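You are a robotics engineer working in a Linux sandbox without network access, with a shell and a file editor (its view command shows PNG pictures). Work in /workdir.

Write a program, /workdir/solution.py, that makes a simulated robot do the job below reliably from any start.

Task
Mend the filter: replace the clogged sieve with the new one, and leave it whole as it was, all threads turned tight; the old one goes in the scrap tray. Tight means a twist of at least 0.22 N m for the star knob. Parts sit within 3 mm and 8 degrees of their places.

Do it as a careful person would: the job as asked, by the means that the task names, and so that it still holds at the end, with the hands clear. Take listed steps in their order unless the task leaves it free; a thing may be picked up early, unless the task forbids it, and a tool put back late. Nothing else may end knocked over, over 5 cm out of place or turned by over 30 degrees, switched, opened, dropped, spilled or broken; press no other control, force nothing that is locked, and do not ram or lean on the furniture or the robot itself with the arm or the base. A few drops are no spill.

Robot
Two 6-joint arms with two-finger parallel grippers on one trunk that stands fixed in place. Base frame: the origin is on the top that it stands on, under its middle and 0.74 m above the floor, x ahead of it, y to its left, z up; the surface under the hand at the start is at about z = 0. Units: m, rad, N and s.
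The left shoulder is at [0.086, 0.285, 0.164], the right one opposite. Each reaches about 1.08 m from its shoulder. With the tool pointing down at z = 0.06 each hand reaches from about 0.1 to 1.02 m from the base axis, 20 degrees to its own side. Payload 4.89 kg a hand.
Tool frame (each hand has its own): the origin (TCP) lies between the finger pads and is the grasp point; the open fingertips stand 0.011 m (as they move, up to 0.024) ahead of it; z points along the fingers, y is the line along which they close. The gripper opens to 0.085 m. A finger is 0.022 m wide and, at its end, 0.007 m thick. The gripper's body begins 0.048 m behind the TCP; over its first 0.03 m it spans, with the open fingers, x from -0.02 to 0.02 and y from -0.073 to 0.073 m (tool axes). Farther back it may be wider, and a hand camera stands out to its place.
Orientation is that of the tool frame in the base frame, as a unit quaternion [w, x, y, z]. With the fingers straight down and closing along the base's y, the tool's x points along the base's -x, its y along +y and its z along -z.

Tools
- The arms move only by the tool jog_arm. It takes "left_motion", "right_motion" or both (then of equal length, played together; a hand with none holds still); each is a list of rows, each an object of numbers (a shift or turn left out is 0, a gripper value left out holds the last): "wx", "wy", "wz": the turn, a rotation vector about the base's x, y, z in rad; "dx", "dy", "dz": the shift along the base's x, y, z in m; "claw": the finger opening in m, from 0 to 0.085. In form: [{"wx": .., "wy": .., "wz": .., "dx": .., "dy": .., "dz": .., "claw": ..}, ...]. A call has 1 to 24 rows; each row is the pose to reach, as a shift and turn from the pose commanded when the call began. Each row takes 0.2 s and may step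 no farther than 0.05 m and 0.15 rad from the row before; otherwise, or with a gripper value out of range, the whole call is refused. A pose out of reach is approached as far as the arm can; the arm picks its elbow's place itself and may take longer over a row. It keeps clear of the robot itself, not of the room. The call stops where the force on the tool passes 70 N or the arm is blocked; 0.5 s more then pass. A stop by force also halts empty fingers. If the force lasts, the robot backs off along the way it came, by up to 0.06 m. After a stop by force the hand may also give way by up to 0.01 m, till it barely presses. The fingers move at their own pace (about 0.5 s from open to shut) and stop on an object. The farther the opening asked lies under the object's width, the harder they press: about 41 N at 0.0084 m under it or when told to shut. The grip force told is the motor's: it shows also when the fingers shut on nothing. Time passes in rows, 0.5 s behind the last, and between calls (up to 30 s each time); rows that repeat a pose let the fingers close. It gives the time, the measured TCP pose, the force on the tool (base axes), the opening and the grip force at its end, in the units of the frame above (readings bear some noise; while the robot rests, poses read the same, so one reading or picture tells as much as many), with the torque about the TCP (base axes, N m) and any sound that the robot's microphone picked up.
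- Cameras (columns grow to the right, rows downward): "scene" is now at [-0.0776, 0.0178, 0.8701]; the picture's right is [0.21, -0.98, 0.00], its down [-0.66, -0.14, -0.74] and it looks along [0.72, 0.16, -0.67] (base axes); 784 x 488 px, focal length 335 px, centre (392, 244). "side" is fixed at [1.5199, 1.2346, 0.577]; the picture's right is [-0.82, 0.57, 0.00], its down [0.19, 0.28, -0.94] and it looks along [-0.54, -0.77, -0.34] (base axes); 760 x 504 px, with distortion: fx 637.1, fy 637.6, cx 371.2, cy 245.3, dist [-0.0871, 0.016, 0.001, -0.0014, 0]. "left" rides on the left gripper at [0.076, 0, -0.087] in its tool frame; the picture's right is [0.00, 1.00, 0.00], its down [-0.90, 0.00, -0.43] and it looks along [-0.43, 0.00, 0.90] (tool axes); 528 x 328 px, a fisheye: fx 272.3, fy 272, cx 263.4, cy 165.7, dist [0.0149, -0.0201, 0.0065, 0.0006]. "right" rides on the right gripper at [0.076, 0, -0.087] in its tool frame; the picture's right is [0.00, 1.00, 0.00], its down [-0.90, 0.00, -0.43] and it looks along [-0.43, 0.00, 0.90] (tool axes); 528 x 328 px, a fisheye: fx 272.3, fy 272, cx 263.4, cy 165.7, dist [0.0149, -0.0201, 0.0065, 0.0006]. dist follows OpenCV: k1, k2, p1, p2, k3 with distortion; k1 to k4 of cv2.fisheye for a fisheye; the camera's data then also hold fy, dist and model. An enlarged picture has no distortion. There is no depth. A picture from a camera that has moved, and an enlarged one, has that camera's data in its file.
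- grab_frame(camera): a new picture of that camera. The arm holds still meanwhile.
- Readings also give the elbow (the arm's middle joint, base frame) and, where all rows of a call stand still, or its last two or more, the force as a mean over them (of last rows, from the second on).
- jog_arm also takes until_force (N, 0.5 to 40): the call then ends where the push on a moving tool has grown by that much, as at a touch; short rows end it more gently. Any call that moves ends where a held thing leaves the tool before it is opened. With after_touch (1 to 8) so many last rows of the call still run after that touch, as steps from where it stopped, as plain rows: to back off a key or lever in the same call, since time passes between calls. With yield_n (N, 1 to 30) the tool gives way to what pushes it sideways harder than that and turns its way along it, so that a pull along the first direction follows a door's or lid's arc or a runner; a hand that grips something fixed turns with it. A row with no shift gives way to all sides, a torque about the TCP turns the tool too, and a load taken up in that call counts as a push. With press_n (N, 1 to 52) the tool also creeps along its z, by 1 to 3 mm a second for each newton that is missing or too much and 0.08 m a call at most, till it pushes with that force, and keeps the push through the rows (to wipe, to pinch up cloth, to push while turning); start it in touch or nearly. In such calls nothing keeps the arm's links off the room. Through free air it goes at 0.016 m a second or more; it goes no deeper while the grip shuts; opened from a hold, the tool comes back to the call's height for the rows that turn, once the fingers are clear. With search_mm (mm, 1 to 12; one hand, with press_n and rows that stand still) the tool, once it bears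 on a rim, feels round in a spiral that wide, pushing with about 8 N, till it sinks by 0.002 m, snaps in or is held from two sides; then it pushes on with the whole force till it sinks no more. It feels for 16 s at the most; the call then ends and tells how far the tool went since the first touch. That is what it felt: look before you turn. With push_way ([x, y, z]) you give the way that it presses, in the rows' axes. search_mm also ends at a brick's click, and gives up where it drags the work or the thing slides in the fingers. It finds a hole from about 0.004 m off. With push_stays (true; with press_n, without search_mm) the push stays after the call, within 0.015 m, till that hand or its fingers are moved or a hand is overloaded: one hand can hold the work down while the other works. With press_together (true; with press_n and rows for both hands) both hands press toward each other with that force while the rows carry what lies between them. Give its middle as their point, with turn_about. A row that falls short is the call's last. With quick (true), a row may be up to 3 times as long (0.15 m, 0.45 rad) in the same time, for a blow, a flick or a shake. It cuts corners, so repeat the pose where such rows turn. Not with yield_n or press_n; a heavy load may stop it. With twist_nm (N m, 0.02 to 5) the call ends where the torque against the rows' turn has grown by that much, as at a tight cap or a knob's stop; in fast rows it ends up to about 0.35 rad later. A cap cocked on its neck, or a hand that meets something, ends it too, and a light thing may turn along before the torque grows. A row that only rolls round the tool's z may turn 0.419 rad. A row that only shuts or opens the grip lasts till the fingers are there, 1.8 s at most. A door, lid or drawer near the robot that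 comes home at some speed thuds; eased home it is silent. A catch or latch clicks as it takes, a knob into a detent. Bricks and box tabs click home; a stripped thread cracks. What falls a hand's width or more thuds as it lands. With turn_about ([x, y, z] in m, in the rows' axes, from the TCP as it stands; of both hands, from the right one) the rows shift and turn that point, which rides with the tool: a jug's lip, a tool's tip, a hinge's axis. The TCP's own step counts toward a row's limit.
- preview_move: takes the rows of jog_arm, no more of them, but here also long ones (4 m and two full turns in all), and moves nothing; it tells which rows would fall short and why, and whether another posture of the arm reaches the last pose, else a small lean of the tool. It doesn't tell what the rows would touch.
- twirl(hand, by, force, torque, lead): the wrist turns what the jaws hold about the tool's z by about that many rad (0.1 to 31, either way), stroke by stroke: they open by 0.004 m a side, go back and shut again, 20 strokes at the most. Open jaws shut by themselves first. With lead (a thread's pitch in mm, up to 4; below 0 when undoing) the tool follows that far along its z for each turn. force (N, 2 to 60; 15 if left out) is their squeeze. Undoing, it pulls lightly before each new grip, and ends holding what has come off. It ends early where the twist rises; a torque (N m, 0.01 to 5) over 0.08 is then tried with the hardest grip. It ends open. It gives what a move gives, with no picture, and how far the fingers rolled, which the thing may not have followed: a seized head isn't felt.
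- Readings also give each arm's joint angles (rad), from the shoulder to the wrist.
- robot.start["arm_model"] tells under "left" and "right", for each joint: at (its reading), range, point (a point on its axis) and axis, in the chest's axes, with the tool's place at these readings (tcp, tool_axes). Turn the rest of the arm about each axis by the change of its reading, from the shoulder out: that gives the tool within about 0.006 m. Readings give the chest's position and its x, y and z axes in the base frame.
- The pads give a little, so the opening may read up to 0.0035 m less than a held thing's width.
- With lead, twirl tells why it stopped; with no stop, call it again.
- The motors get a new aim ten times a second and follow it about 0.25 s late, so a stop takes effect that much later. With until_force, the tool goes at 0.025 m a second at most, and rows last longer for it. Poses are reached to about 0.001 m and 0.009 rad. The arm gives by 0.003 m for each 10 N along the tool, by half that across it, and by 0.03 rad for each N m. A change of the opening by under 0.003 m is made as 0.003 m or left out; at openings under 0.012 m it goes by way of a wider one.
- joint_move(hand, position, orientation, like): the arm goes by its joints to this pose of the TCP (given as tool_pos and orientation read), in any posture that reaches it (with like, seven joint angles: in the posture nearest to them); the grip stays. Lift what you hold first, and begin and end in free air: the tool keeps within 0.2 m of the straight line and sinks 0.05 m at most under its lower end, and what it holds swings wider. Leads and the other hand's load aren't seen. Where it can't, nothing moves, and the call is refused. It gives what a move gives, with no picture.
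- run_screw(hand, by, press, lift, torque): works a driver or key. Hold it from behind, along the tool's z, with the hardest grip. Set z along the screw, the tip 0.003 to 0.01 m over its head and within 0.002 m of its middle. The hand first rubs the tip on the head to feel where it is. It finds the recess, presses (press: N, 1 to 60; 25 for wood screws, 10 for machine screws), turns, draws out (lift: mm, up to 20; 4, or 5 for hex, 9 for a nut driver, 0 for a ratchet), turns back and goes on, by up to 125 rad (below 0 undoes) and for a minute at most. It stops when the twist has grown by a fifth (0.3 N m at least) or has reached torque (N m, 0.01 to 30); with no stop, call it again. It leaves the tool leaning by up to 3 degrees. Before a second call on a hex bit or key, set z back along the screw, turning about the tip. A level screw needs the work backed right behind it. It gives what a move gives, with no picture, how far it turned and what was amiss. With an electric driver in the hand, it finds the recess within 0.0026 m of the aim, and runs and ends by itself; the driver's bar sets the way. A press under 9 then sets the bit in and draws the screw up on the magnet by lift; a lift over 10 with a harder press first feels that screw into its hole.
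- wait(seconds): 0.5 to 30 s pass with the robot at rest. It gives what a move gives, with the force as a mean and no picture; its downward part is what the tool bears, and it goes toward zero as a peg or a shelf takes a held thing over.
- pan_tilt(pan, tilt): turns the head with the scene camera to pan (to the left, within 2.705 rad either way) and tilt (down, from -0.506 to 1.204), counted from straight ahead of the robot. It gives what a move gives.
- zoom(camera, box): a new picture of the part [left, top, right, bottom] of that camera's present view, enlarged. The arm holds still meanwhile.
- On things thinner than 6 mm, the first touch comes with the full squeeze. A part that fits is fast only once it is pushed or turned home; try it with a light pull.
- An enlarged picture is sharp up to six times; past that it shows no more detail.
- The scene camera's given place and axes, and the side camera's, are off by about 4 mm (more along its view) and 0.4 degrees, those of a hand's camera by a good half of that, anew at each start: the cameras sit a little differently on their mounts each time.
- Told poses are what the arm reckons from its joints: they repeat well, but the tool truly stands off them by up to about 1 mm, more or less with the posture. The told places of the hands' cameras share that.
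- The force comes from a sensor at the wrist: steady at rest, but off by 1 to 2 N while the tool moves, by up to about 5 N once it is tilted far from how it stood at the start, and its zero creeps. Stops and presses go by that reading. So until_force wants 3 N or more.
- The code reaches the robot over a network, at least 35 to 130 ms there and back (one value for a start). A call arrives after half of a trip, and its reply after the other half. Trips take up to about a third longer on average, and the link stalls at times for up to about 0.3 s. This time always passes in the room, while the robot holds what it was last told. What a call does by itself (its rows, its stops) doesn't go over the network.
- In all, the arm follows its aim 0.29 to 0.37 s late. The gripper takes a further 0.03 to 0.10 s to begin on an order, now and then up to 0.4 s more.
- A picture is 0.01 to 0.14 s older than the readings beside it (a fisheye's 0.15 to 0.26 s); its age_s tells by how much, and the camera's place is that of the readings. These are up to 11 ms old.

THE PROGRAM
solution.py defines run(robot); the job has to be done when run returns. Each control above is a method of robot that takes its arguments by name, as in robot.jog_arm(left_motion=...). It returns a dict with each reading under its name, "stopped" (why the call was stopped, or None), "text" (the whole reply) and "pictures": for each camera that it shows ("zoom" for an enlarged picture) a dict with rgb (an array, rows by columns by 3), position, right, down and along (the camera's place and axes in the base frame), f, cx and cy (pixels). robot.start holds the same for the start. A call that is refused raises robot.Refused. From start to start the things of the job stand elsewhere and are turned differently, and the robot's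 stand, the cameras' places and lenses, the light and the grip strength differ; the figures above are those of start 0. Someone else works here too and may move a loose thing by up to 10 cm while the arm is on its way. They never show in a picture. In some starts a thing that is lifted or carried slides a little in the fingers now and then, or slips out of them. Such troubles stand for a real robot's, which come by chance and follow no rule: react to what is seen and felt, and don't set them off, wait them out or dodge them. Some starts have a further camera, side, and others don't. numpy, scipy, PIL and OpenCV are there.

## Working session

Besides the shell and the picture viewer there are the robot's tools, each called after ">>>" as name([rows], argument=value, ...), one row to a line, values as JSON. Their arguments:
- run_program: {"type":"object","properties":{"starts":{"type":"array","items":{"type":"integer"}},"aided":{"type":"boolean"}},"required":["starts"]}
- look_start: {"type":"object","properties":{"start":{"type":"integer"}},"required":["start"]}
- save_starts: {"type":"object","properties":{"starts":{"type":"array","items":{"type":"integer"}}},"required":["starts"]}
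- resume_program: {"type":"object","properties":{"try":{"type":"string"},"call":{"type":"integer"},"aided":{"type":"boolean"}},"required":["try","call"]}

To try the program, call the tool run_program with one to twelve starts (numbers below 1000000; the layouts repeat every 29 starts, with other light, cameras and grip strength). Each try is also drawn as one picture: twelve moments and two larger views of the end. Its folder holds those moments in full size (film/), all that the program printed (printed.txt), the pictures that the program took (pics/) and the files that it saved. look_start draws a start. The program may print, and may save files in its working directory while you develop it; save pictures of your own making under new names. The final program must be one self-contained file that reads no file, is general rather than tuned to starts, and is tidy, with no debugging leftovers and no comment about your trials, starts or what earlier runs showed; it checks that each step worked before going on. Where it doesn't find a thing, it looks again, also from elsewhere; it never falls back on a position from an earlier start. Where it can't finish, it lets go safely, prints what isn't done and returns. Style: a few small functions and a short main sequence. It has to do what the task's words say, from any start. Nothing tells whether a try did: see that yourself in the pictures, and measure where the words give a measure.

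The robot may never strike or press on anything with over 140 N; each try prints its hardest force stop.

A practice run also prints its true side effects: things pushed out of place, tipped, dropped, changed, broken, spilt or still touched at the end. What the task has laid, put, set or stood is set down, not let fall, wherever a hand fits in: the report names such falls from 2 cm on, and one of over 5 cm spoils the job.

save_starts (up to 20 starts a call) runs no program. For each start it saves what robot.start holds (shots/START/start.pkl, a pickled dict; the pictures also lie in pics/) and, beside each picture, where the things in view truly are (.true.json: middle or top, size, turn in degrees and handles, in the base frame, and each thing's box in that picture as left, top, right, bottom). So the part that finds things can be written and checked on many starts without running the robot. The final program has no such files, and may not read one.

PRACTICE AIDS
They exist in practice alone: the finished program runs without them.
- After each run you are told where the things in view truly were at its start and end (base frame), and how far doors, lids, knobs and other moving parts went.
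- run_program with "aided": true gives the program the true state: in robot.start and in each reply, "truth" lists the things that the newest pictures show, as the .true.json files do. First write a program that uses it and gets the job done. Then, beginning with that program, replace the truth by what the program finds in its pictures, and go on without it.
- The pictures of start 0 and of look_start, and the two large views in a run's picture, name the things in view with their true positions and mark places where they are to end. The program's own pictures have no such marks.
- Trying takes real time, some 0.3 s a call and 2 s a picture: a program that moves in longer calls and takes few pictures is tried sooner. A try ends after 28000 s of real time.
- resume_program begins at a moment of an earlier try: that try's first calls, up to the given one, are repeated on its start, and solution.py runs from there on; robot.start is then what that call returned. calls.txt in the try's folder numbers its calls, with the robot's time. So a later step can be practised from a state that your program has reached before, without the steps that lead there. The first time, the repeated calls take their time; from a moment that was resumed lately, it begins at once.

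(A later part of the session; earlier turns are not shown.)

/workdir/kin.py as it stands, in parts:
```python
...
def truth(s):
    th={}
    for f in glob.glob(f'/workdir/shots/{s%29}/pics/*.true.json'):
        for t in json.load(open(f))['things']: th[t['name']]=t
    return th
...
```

```bash
cd /workdir && ls && cat devlib.py && cat e1.py && cat geo.py && cat kin.py
```

```text
devlib.py
e1.py
geo.py
kin.py
maps.py
mont.py
pics
runs
shots
solution.py
start0
summ.py
view
import numpy as np
from scipy.spatial.transform import Rotation as Rot
np.set_printoptions(precision=4,suppress=True,linewidth=200)
def tool(yaw=0.,lean=(0,0,0)):
    return (Rot.from_rotvec(lean)*Rot.from_rotvec([0,0,yaw])).as_matrix()@np.diag([-1.,1,-1])
class Arm:
    def __init__(s,robot,hand):
        s.r=robot;s.h=hand;s.last=robot.start
    def upd(s,r):
        if s.h+'_tool_pos' in r: s.last=r
        return r
    def g(s,k): return np.array(s.last[s.h+'_'+k])
    @property
    def p(s): return s.g('tool_pos')
    @property
    def R(s): return Rot.from_quat(s.g('orientation'),scalar_first=True).as_matrix()
    def show(s,tag=''):
        known={"left joints allow a turn about the tool's z of","right joints allow a turn about the tool's z of",'stopped','text','t','pictures','truth','chest position','chest axes','head pan, tilt'}
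        ex={k:v for k,v in s.last.items() if k not in known and not k.startswith(('left_','right_','stopped'))}
        print(tag,'t',s.last['t'],'p',s.p,'rv',Rot.from_matrix(s.R@np.diag([-1.,1,-1])).as_rotvec(),'F',s.g('ft_force'),'M',s.g('moment'),'gap',s.g('finger_gap'),s.g('grasp_force'),str(s.last['stopped'])[:90],ex)
    def jog(s,rows,**k):
        return s.upd(s.r.jog_arm(**{s.h+'_motion':rows},**k))
    def rel(s,d=(0,0,0),w=(0,0,0),claw=None,step=0.04,wstep=0.14,hold=0,**k):
        d=np.array(d,float);w=np.array(w,float)
        n=max(1,int(np.ceil(max(np.linalg.norm(d)/step,np.linalg.norm(w)/wstep))))
        parts=int(np.ceil(n/(24-hold)));m=int(np.ceil(n/parts))
        for _ in range(parts):
            rows=[dict(zip(('dx','dy','dz','wx','wy','wz'),map(float,np.r_[d,w]*min(i,m)/m/parts))) for i in range(1,m+1+hold)]
            if claw is not None:
                for r in rows:r['claw']=claw
            r=s.jog(rows,**k)
            if r['stopped']:break
        return r
    def to(s,p,R=None,**k):
        w=np.zeros(3) if R is None else Rot.from_matrix(R@s.R.T).as_rotvec()
        return s.rel(np.array(p)-s.p,w,**k)
    def claw(s,c): return s.jog([dict(claw=c)])
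    def pic(s): return s.r.grab_frame(camera=s.h)
    def zoom(s,box=(164,110,364,310)): return s.r.zoom(camera=s.h,box=list(box))
def tr(r,*names):
    for t in r.get('truth',[]):
        if not names or t['name'] in names: print('   T',t['name'],t.get('centre'),t['yaw'],t.get('tilt'),t.get('foot_top_z'))
def T(r,n):
    return [t for t in r['truth'] if t['name']==n][0]
def yaw_of(a): return Rot.from_matrix(a.R@np.diag([-1.,1,-1])).as_rotvec()[2]
def roll(a,ang,dz=0,step=0.4,hold=0,**k):
    n=int(np.ceil(abs(ang)/step));per=int(min(20,2.8//step));
    parts=int(np.ceil(n/per));m=int(np.ceil(n/parts))
    for _ in range(parts):
        rows=[dict(wz=ang*min(i,m)/m/parts,dz=dz*min(i,m)/m/parts) for i in range(1,m+1+hold)]
        r=a.jog(rows,**k)
        if r['stopped']:break
    return r
def run(robot):
    import sys
    sys.stdout=open('log.txt','w')
    a=Arm(robot,'left')
    k=np.array(T(robot.start,'star knob')['centre'])
    a.to([*a.p[:2],0.36]);a.to([0.79,k[1],0.33])
    a.to([*k[:2],0.2],tool(0),claw=0.055)
    y0=np.radians(-150);roll(a,y0)
    a.to([*k[:2],0.153],tool(y0),until_force=4);a.claw(0);a.show('grip')
    for i in range(10):
        a.rel(w=(0,0,0.012),hold=2);print('undo %.3f %.2f'%(yaw_of(a)-y0,a.g('moment')[2]))
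    roll(a,y0+4.189-yaw_of(a),0.0008)
    for i in range(12):
        a.show('stroke %d'%i)
        f0=a.g('ft_force')[2]
        a.rel((0,0,0.0015),hold=2);df=a.g('ft_force')[2]-f0;print('pull',df)
        if df>-1.5: break
        a.rel((0,0,-0.0015),claw=0.055,hold=1);roll(a,-4.189)
        r=a.zoom();tr(r,'star knob');t=T(r,'star knob')
        a.to([*t['centre'][:2],t['centre'][2]+0.0225],tool(y0));a.claw(0);roll(a,4.189,0.0008)
    a.rel((0,0,0.02));r=a.zoom();tr(r,'star knob','suction filter');t=T(r,'suction filter')
    a.to([*t['centre'][:2],0.175],tool(y0+4.189));a.rel((0,0,-0.02),step=0.002,until_force=3);a.show('touch');tr(a.zoom(),'star knob')
    y1=y0+4.189
    for i in range(12):
        r=roll(a,-4.189,-0.0008,step=0.4 if i<7 else 0.08,twist_nm=0.1 if i>=7 else 0.2);a.show('in %d'%i)
        if r['stopped']:break
        a.claw(0.055);roll(a,4.189)
        r=a.zoom();tr(r,'star knob');t=T(r,'star knob')
        a.to([*t['centre'][:2],t['centre'][2]+0.0225],tool(y1));a.claw(0)
    tr(a.zoom(),'star knob','suction filter');y2=yaw_of(a)
    for i in range(40):
        a.rel(w=(0,0,-0.012),hold=2);print('tight %.3f %.2f'%(yaw_of(a)-y2,a.g('moment')[2]),a.g('finger_gap'))
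        if a.g('moment')[2]>0.33:break
    tr(a.zoom(),'star knob','suction filter')
    a.claw(0.055);a.rel(hold=3);a.show('open');tr(a.zoom(),'star knob','suction filter');a.claw(0)
    for i in range(14):
        a.rel(w=(0,0,0.012),hold=2);print('undo %.3f %.2f'%(yaw_of(a)-y2,a.g('moment')[2]))
    tr(a.zoom(),'star knob','suction filter')
    sys.stdout.flush()
import json, numpy as np, cv2
from PIL import Image
def load(p):
    c=json.load(open(p+'.json'))
    c={k:(np.array(v) if isinstance(v,list) else v) for k,v in c.items()}
    c['rgb']=np.array(Image.open(p+'.png').convert('RGB'))
    return c
def ray(c,uv):
    uv=np.atleast_2d(np.array(uv,float))
    K=np.array([[c['f'],0,c['cx']],[0,c.get('fy',c['f']),c['cy']],[0,0,1]])
    if c.get('model')=='fisheye': n=cv2.fisheye.undistortPoints(uv[:,None],K,c['dist'])[:,0]
    elif c.get('model')=='radial': n=cv2.undistortPoints(uv[:,None],K,c['dist'])[:,0]
    else: n=(uv-[c['cx'],c['cy']])/c['f']
    return n[:,:1]*c['right']+n[:,1:]*c['down']+c['along']
def onz(c,uv,z):
    d=ray(c,uv); return c['position']+d*((z-c['position'][2])/d[:,2])[:,None]
def proj(c,P):
    P=np.atleast_2d(P)-c['position']
    q=np.stack([P@c['right'],P@c['down'],P@c['along']],1)
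    K=np.array([[c['f'],0,c['cx']],[0,c.get('fy',c['f']),c['cy']],[0,0,1]])
    n=q[:,:2]/q[:,2:]
    if c.get('model')=='fisheye': return cv2.fisheye.distortPoints(n[:,None],K,c['dist'])[:,0]
    if c.get('model')=='radial': return cv2.projectPoints(q,np.zeros(3),np.zeros(3),K,c['dist'])[0][:,0]
    return n*c['f']+[c['cx'],c['cy']]
def ortho(c,z,x0,x1,y0,y1,res):
    xs=np.arange(x1,x0,-res); ys=np.arange(y1,y0,-res)
    X,Y=np.meshgrid(xs,ys,indexing='ij')
    uv=proj(c,np.stack([X.ravel(),Y.ravel(),np.full(X.size,z)],1)).astype(np.float32).reshape(*X.shape,2)
    return cv2.remap(c['rgb'],uv[...,0],uv[...,1],cv2.INTER_LINEAR)
def tri(cs,uvs):
    A=np.zeros((3,3));b=np.zeros(3)
    for c,uv in zip(cs,uvs):
        d=ray(c,uv)[0];d/=np.linalg.norm(d);M=np.eye(3)-np.outer(d,d);A+=M;b+=M@c['position']
    return np.linalg.solve(A,b)
import numpy as np, json, glob
from scipy.spatial.transform import Rotation as Rot
SIDE={'left':1,'right':-1}
def truth(s):
    th={}
    for f in glob.glob(f'/workdir/shots/{s%29}/pics/*.true.json'):
        for t in json.load(open(f))['things']: th[t['name']]=t
    return th
def tool(yaw=0.,lean=(0,0,0)):
    return (Rot.from_rotvec(lean)*Rot.from_rotvec([0,0,yaw])).as_matrix()@np.diag([-1.,1,-1])
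def links(hand,p,R):
    s=SIDE[hand];B=np.array([0.06,0.42*s,0.164]);z=R[:,2]
    W=p-0.242*z;d=W-B
    a=np.arctan2(d[1],d[0])+s*np.arcsin(0.134/np.hypot(d[0],d[1]))
    u=np.array([np.cos(a),np.sin(a),0]);n=np.array([-u[1],u[0],0])
    v=np.cross(z,n);v/=np.linalg.norm(v)
    W1=W-0.1*v
    r,h=(W1-B)@u,W1[2]-B[2];D=np.hypot(r,h)
    if D>0.816: return None
    el=np.arctan2(h,r)+np.arccos((D*D+.425**2-.392**2)/(2*D*.425))
    E=B+.425*(np.cos(el)*u+[0,0,np.sin(el)])
    o=-s*n
    return [(B+.138*o,E+.138*o,.055),(E+.147*o,E+.007*o,.058),(E+.007*o,W1-.127*o,.04),(W1-.147*o,W1,.042),(W1-.01*v,W+.01*v,.042),(W-.02*z,p-.1*z,.042),
        (p-.1*z,p-.087*z+.076*R[:,0],.028),(p-.06*z-.04*R[:,1],p-.06*z+.04*R[:,1],.025),(p-.06*z,p,.022)]
def board(c,yaw):
    a=np.radians(yaw);w=np.array([np.cos(a),np.sin(a),0]);f=np.array([w[1],-w[0],0])
    return np.array([c[0],c[1],0])+.0965*f,w,(-.135*f+[0,0,.265])/np.hypot(.135,.265)
def clear(L,b,each=False):
    o,w,up=b;out=[]
    for A,B,r in L:
        P=A+np.linspace(0,1,15)[:,None]*(B-A)-o
        Q=np.clip(P@w,-.21,.21)[:,None]*w+np.clip(P@up,0,.297)[:,None]*up
        out.append(np.linalg.norm(P-Q,axis=1).min()-r)
    return out if each else min(out)
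```

```bash
cd /workdir && cat maps.py; cat summ.py; cat mont.py; ls runs; ls runs/008_start0 runs/008_start0/pics; ls shots/0 shots/0/pics; cat shots/0/pics/000_scene.true.json | head -120
```

```text
from kin import *
import cv2
from mont import mont
from PIL import Image
ims=[]
res=0.01;S=4
for s in range(29):
    th=truth(s);lf=th['leaflet'];b=board(lf['centre'],lf['yaw'])
    xs=np.arange(1.08,0.5,-res);ys=np.arange(0.64,-0.25,-res)
    im=np.zeros((len(xs),len(ys),3),np.uint8)
    for i,x in enumerate(xs):
        for j,y in enumerate(ys):
            L=links('left',np.array([x,y,0.028]),tool(0))
            if L is None: continue
            c=clear(L,b)
            L2=links('left',np.array([x,y,0.028]),tool(np.pi));c2=clear(L2,b)
            im[i,j]=(0,160,0) if c>0.02 else (0,100,100) if c2>0.02 else (110,110,0) if max(c,c2)>0.01 else (70,50,0) if max(c,c2)>0 else (60,60,60)
    im=cv2.resize(im,None,fx=S,fy=S,interpolation=0)
    px=lambda p:(int((0.64-p[1])/res*S),int((1.08-p[0])/res*S))
    def rect(c,sz,yaw,col):
        a=np.radians(yaw);w=np.array([np.cos(a),np.sin(a)]);f=np.array([w[1],-w[0]])
        cv2.polylines(im,[np.array([px(np.array(c[:2])+i*w*sz[0]/2+j*f*sz[1]/2) for i,j in((1,1),(1,-1),(-1,-1),(-1,1))])],True,col,1)
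    rect(lf['centre'],lf['size'],lf['yaw'],(255,255,255))
    t=th['scrap tray'];tp=t.get('top',t.get('centre'));rect(tp,[.13,.12],t['yaw'],(255,0,0))
    k=th['star knob']['centre'];rect(k,[.16,.124],90,(100,100,255))
    cv2.circle(im,px(th['new sieve']['centre']),int(.033/res*S),(255,255,0),1)
    cv2.putText(im,str(s),(320,20),0,.6,(255,255,255))
    ims.append(Image.fromarray(im))
    cf=clear(links('left',np.array([k[0],k[1],0.075]),tool(0)),b)
    L=links('left',np.array([tp[0],tp[1],0.065]),tool(0))
    print(s,'filter %.3f'%cf,'tray',None if L is None else round(clear(L,b),3))
mont(ims,'view/a.png',5)
import pickle, json, glob, numpy as np
for s in range(29):
    st=pickle.load(open(f'shots/{s}/start.pkl','rb'))
    th={}
    for f in glob.glob(f'shots/{s}/pics/*.true.json'):
        for t in json.load(open(f))['things']: th[t['name']]=t
    print('==',s,list(st['pictures']), st['left_tool_pos'], st['right_tool_pos'], st['head pan, tilt'], st['chest position'])
    for n,t in th.items():
        print('    ',n,t.get('centre',t.get('top')),t['size'],t['yaw'],t.get('foot_top_z'), {k:v for k,v in t.items() if k not in('name','centre','top','size','yaw','foot_top_z','box','tilt')})
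import sys
from PIL import Image
def mont(files,out,cols=2,scale=1.0):
    ims=[Image.open(f).convert('RGB') if isinstance(f,str) else f for f in files]
    if scale!=1: ims=[i.resize((int(i.width*scale),int(i.height*scale)),Image.LANCZOS) for i in ims]
    w=max(i.width for i in ims);h=max(i.height for i in ims)
    rows=(len(ims)+cols-1)//cols
    W=Image.new('RGB',(w*min(cols,len(ims)),h*rows))
    for i,im in enumerate(ims): W.paste(im,((i%cols)*w,(i//cols)*h))
    W.save(out)
if __name__=='__main__':
    mont(sys.argv[4:],sys.argv[1],int(sys.argv[2]),float(sys.argv[3]))
003_start2
004_start2
005_start2
006_start2
007_start2
008_start0
008_start1
008_start10
008_start15
008_start20
008_start22
008_start25
008_start27
008_start3
008_start4
008_start5
008_start7
009_start2
010_start0
010_start25
010_start4
runs/008_start0:
calls.txt
film
film.png
pics
printed.txt
solution.py

runs/008_start0/pics:
000_left.json
000_left.png
000_right.json
000_right.png
000_scene.json
000_scene.png
000_side.json
000_side.png
006_left.json
006_left.png
008_left.json
008_left.png
011_left.json
011_left.png
013_left.json
013_left.png
014_zoom.json
014_zoom.png
018_zoom.json
018_zoom.png
021_zoom.json
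021_zoom.png
025_zoom.json
025_zoom.png
029_zoom.json
029_zoom.png
032_zoom.json
032_zoom.png
shots/0:
pics
start.pkl

shots/0/pics:
000_left.json
000_left.png
000_left.true.json
000_right.json
000_right.png
000_right.true.json
000_scene.json
000_scene.png
000_scene.true.json
000_side.json
000_side.png
000_side.true.json
{"time_s": 0.0, "things": [{"name": "new sieve", "centre": [0.781, 0.002, 0.026], "size": [0.066, 0.066, 0.052], "yaw": 71.0, "tilt": 0, "foot_top_z": [0.0, 0.052], "box": [439, 253, 459, 273]}, {"name": "coarse strainer", "centre": [0.86, 0.21, 0.075], "size": [0.078, 0.078, 0.018], "yaw": 90.0, "tilt": 0, "foot_top_z": [0.066, 0.084]}, {"name": "splash baffle", "centre": [0.86, 0.21, 0.093], "size": [0.06, 0.06, 0.018], "yaw": 90.0, "tilt": 0, "foot_top_z": [0.084, 0.102], "box": [388, 222, 405, 232]}, {"name": "filter lid", "centre": [0.86, 0.21, 0.099], "size": [0.098, 0.098, 0.042], "yaw": 90.0, "tilt": 0, "foot_top_z": [0.078, 0.12], "box": [383, 216, 410, 237]}, {"name": "star knob", "centre": [0.86, 0.21, 0.131], "size": [0.041, 0.036, 0.021], "yaw": 90.0, "tilt": 0, "foot_top_z": [0.12, 0.141], "box": [391, 212, 402, 221]}, {"name": "scrap tray", "top": [0.926, 0.465, 0.004], "size": [0.124, 0.114], "yaw": 94.0}, {"name": "leaflet", "centre": [0.557, 0.242, 0.133], "size": [0.42, 0.193, 0.265], "yaw": 94.0, "tilt": 0, "foot_top_z": [0.0, 0.265], "box": [281, 249, 439, 338]}, {"name": "mask box", "centre": [0.48, -0.29, 0.04], "size": [0.18, 0.1, 0.08], "yaw": 94.0, "tilt": 0, "foot_top_z": [0.0, 0.08], "box": [507, 323, 592, 379]}, {"name": "suction filter", "centre": [0.86, 0.21, 0.067], "size": [0.16, 0.124, 0.134], "yaw": 90.0, "tilt": 0, "foot_top_z": [0.0, 0.134], "box": [373, 220, 419, 256]}]}
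```

```bash
cd /workdir && python3 mont.py view/a.png 3 1.0 start0/pics/000_scene.png start0/pics/000_side.png start0/pics/000_left.png runs/008_start0/pics/006_left.png runs/008_start0/pics/008_left.png runs/008_start0/pics/011_left.png runs/008_start0/pics/013_left.png runs/008_start0/pics/014_zoom.png runs/008_start0/pics/018_zoom.png; python3 - <<'E'
from kin import *
for s in range(29):
    th=truth(s)
    print(s,'sieve',th['new sieve']['centre'][:2],'tray',th['scrap tray']['top'][:2],th['scrap tray']['yaw'],'leaf',th['leaflet']['centre'][:2],th['leaflet']['yaw'],[k for k in th if k not in ('new sieve','scrap tray','leaflet','coarse strainer','splash baffle','filter lid','star knob','suction filter','mask box')])
E
```

```text
0 sieve [0.781, 0.002] tray [0.926, 0.465] 94.0 leaf [0.557, 0.242] 94.0 []
1 sieve [1.003, 0.014] tray [0.946, 0.415] 71.0 leaf [0.564, 0.295] 74.0 []
2 sieve [0.906, 0.037] tray [0.962, 0.396] 115.0 leaf [0.513, 0.154] 92.0 []
3 sieve [0.985, 0.043] tray [0.927, 0.411] 88.0 leaf [0.586, 0.279] 88.0 []
4 sieve [0.959, -0.044] tray [0.926, 0.402] 76.0 leaf [0.617, 0.2] 85.0 []Traceback (most recent call last):
  File "<stdin>", line 4, in <module>
KeyError: 'top'
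```

View /workdir/view/a.png

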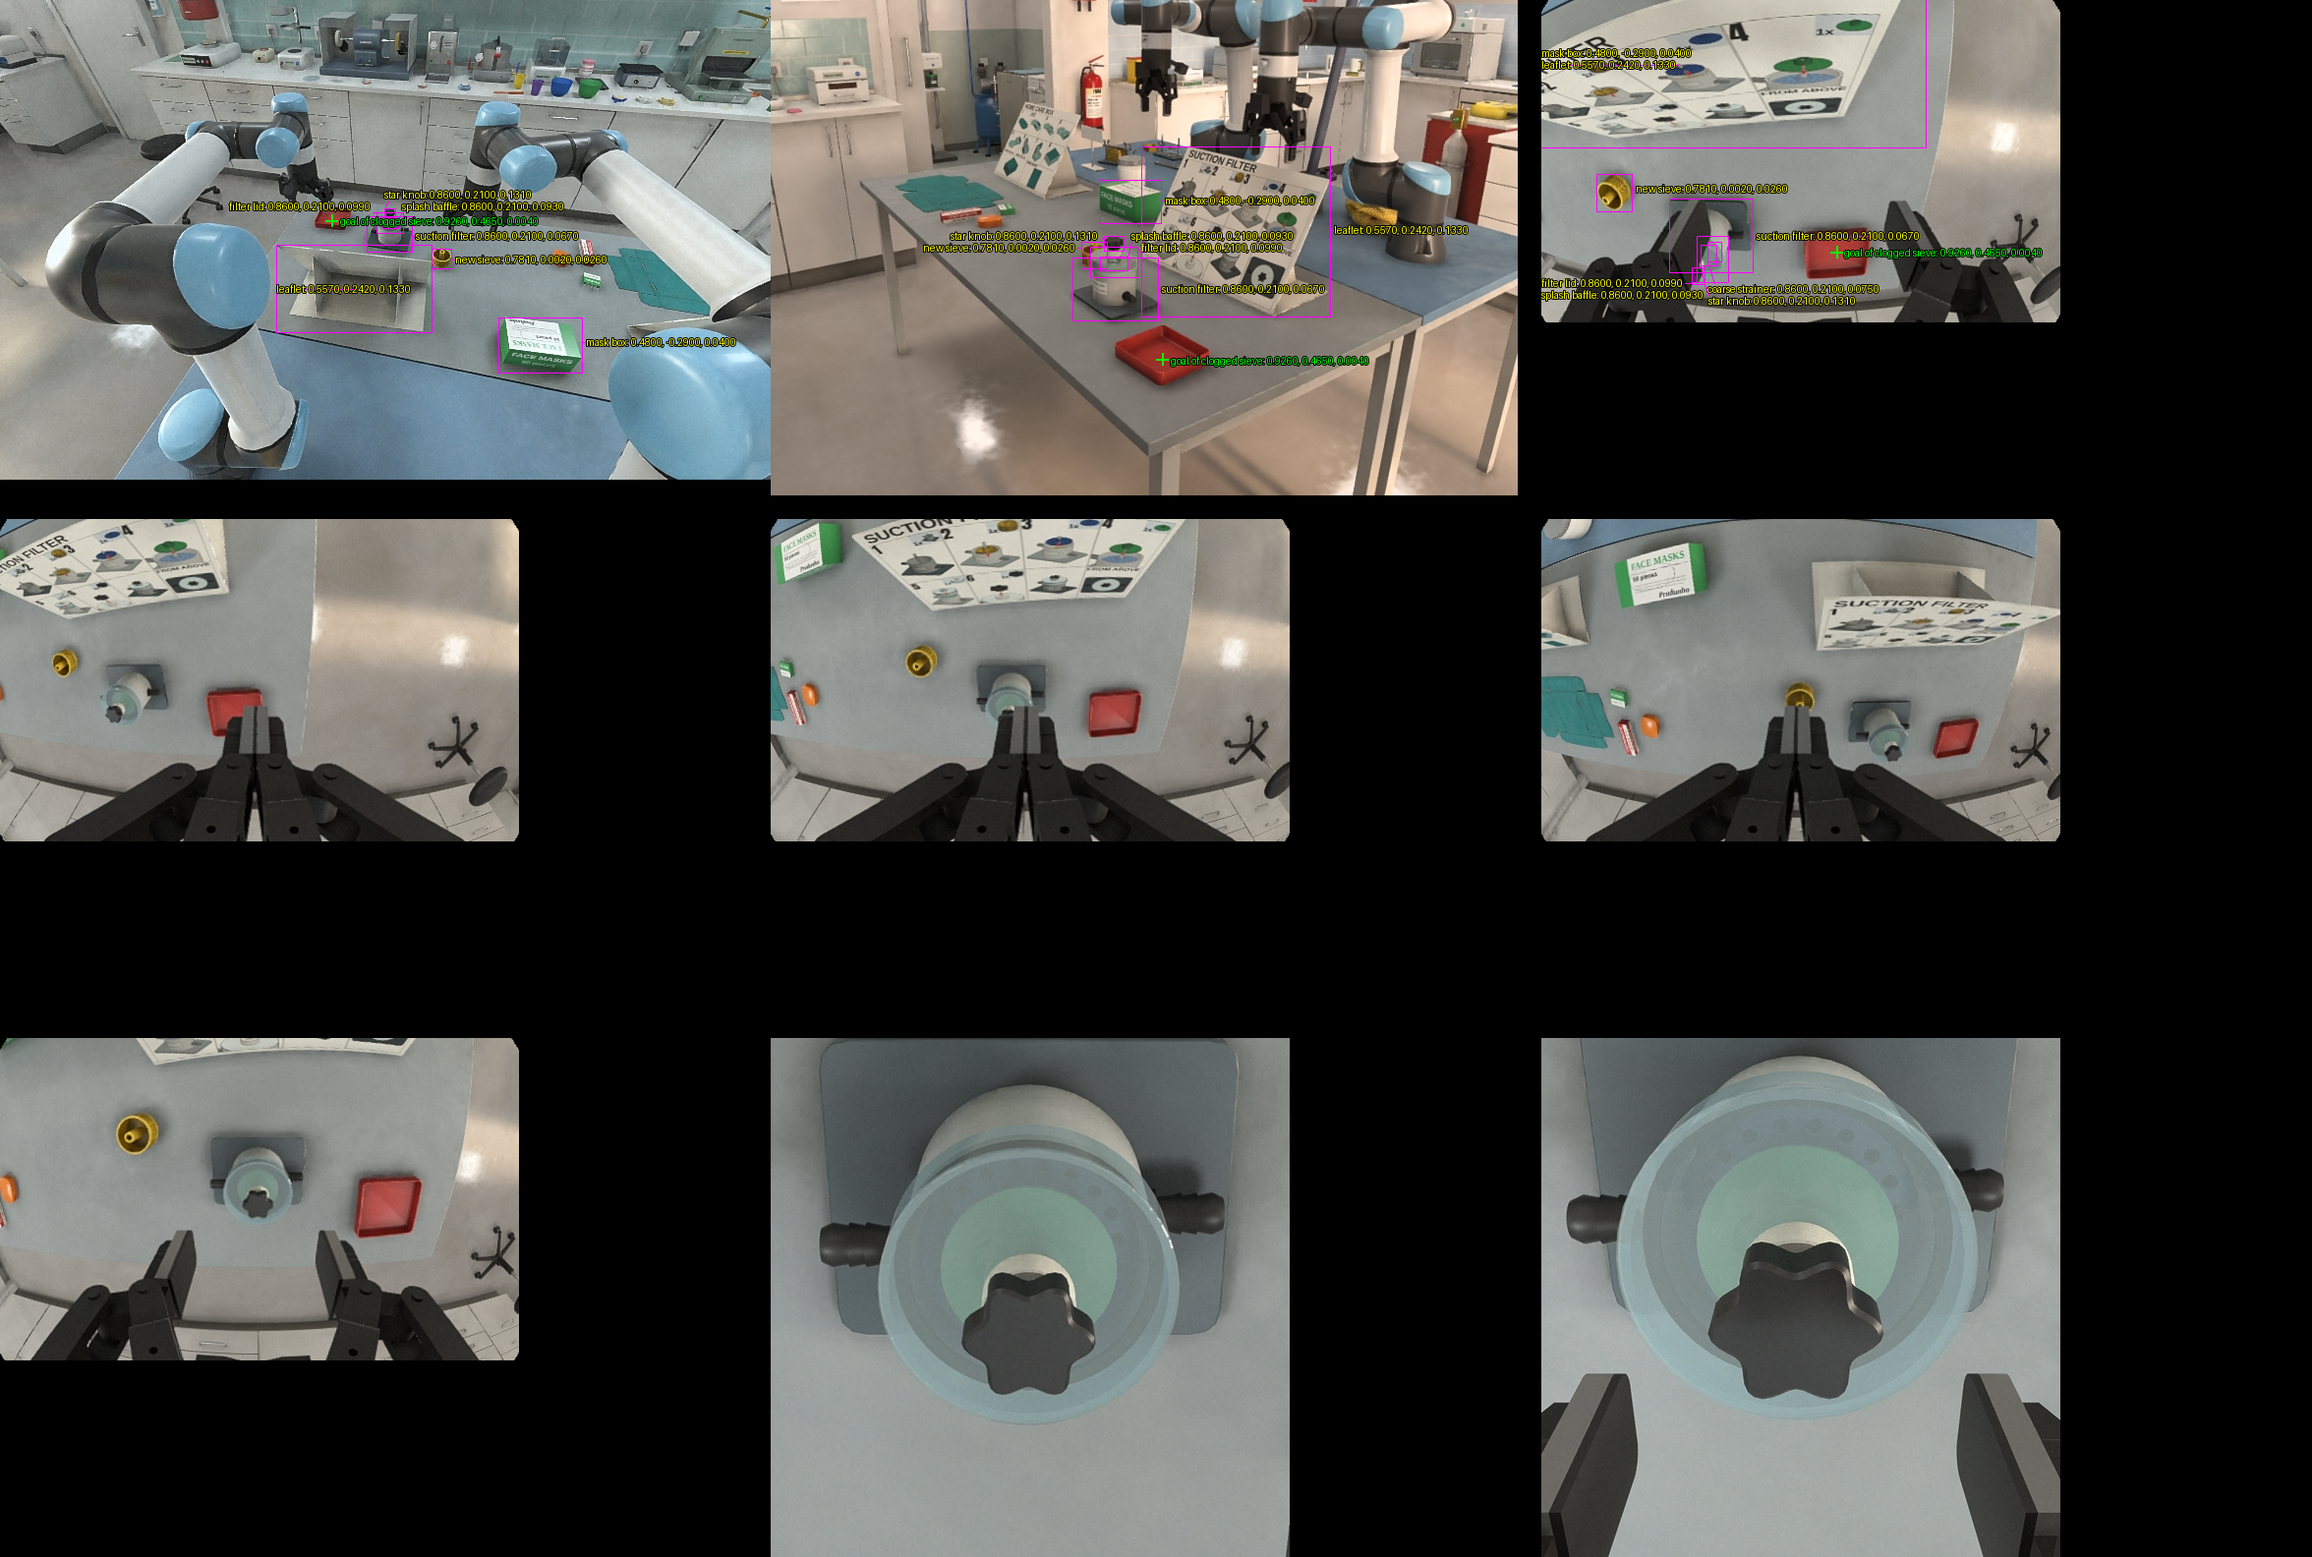

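```bash
cd /workdir && python3 - <<'E'
from kin import *
for s in range(29):
    th=truth(s);t=th['scrap tray']
    print(s,'sieve',th['new sieve']['centre'][:2],'tray',t.get('top',t.get('centre'))[:2],t['yaw'],'leaf',th['leaflet']['centre'][:2],th['leaflet']['yaw'],[k for k in th if k not in ('new sieve','scrap tray','leaflet','coarse strainer','splash baffle','filter lid','star knob','suction filter','mask box')])
E
ls runs/006_start2/pics/*.png runs/007_start2/pics/*.png | tr '\n' ' '; python3 mont.py view/a.png 6 0.7 runs/006_start2/pics/*zoom.png runs/007_start2/pics/*zoom.png
```

```text
0 sieve [0.781, 0.002] tray [0.926, 0.465] 94.0 leaf [0.557, 0.242] 94.0 []
1 sieve [1.003, 0.014] tray [0.946, 0.415] 71.0 leaf [0.564, 0.295] 74.0 []
2 sieve [0.906, 0.037] tray [0.962, 0.396] 115.0 leaf [0.513, 0.154] 92.0 []
3 sieve [0.985, 0.043] tray [0.927, 0.411] 88.0 leaf [0.586, 0.279] 88.0 []
4 sieve [0.959, -0.044] tray [0.926, 0.402] 76.0 leaf [0.617, 0.2] 85.0 []
5 sieve [0.999, 0.019] tray [0.878, 0.429] 72.0 leaf [0.571, 0.159] 100.0 []
6 sieve [0.766, 0.055] tray [0.823, 0.418] 100.0 leaf [0.583, 0.169] 94.0 []
7 sieve [0.917, 0.044] tray [0.821, 0.486] 91.0 leaf [0.615, 0.106] 109.0 []
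8 sieve [0.907, 0.065] tray [0.85, 0.505] 53.0 leaf [0.538, 0.217] 89.0 []
9 sieve [0.864, 0.008] tray [0.847, 0.462] 73.0 leaf [0.572, 0.334] 73.0 []
10 sieve [0.928, 0.035] tray [0.956, 0.417] 122.0 leaf [0.631, 0.308] 79.0 []
11 sieve [1.002, 0.025] tray [0.866, 0.44] 64.0 leaf [0.541, 0.144] 86.0 []
12 sieve [0.88, 0.029] tray [0.824, 0.417] 53.0 leaf [0.579, 0.253] 77.0 []
13 sieve [0.943, -0.024] tray [0.845, 0.527] 61.0 leaf [0.573, 0.146] 92.0 []
14 sieve [0.839, 0.074] tray [0.872, 0.49] 115.0 leaf [0.516, 0.118] 92.0 []
15 sieve [0.843, 0.03] tray [0.971, 0.493] 85.0 leaf [0.596, 0.169] 72.0 []
16 sieve [0.825, 0.037] tray [0.816, 0.404] 121.0 leaf [0.52, 0.259] 93.0 []
17 sieve [1.013, -0.049] tray [0.853, 0.458] 122.0 leaf [0.591, 0.3] 83.0 []
18 sieve [0.878, -0.077] tray [0.908, 0.428] 62.0 leaf [0.549, 0.192] 91.0 []
19 sieve [0.876, -0.102] tray [0.902, 0.51] 93.0 leaf [0.605, 0.336] 91.0 []
20 sieve [0.919, 0.007] tray [0.938, 0.45] 100.0 leaf [0.654, 0.242] 97.0 []
21 sieve [1.0, -0.025] tray [0.843, 0.465] 82.0 leaf [0.559, 0.34] 98.0 []
22 sieve [0.814, 0.029] tray [0.855, 0.485] 122.0 leaf [0.627, 0.299] 97.0 []
23 sieve [0.857, -0.007] tray [0.83, 0.439] 71.0 leaf [0.581, 0.123] 88.0 []
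24 sieve [0.859, -0.035] tray [0.823, 0.419] 47.0 leaf [0.509, 0.323] 89.0 []
25 sieve [0.904, -0.006] tray [0.873, 0.496] 93.0 leaf [0.627, 0.27] 73.0 []
26 sieve [0.983, 0.053] tray [0.923, 0.434] 83.0 leaf [0.61, 0.202] 110.0 []
27 sieve [0.817, -0.013] tray [0.905, 0.428] 89.0 leaf [0.607, 0.078] 83.0 []
28 sieve [0.854, 0.025] tray [0.959, 0.403] 49.0 leaf [0.55, 0.197] 104.0 []
runs/006_start2/pics/043_zoom.png runs/006_start2/pics/045_zoom.png runs/006_start2/pics/052_zoom.png runs/006_start2/pics/055_zoom.png runs/006_start2/pics/058_zoom.png runs/006_start2/pics/060_zoom.png runs/006_start2/pics/067_zoom.png runs/006_start2/pics/070_zoom.png runs/006_start2/pics/074_zoom.png runs/006_start2/pics/076_zoom.png runs/006_start2/pics/082_zoom.png runs/006_start2/pics/086_zoom.png runs/006_start2/pics/089_zoom.png runs/006_start2/pics/091_zoom.png runs/006_start2/pics/098_zoom.png runs/006_start2/pics/101_zoom.png runs/006_start2/pics/103_zoom.png runs/006_start2/pics/105_zoom.png runs/006_start2/pics/106_zoom.png runs/007_start2/pics/108_zoom.png runs/007_start2/pics/113_zoom.png runs/007_start2/pics/115_zoom.png runs/007_start2/pics/117_zoom.png runs/007_start2/pics/118_zoom.png runs/007_start2/pics/124_zoom.png runs/007_start2/pics/127_zoom.png runs/007_start2/pics/130_zoom.png runs/007_start2/pics/138_zoom.png runs/007_start2/pics/141_zoom.png runs/007_start2/pics/145_zoom.png runs/007_start2/pics/148_zoom.png runs/007_start2/pics/151_zoom.png 
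```

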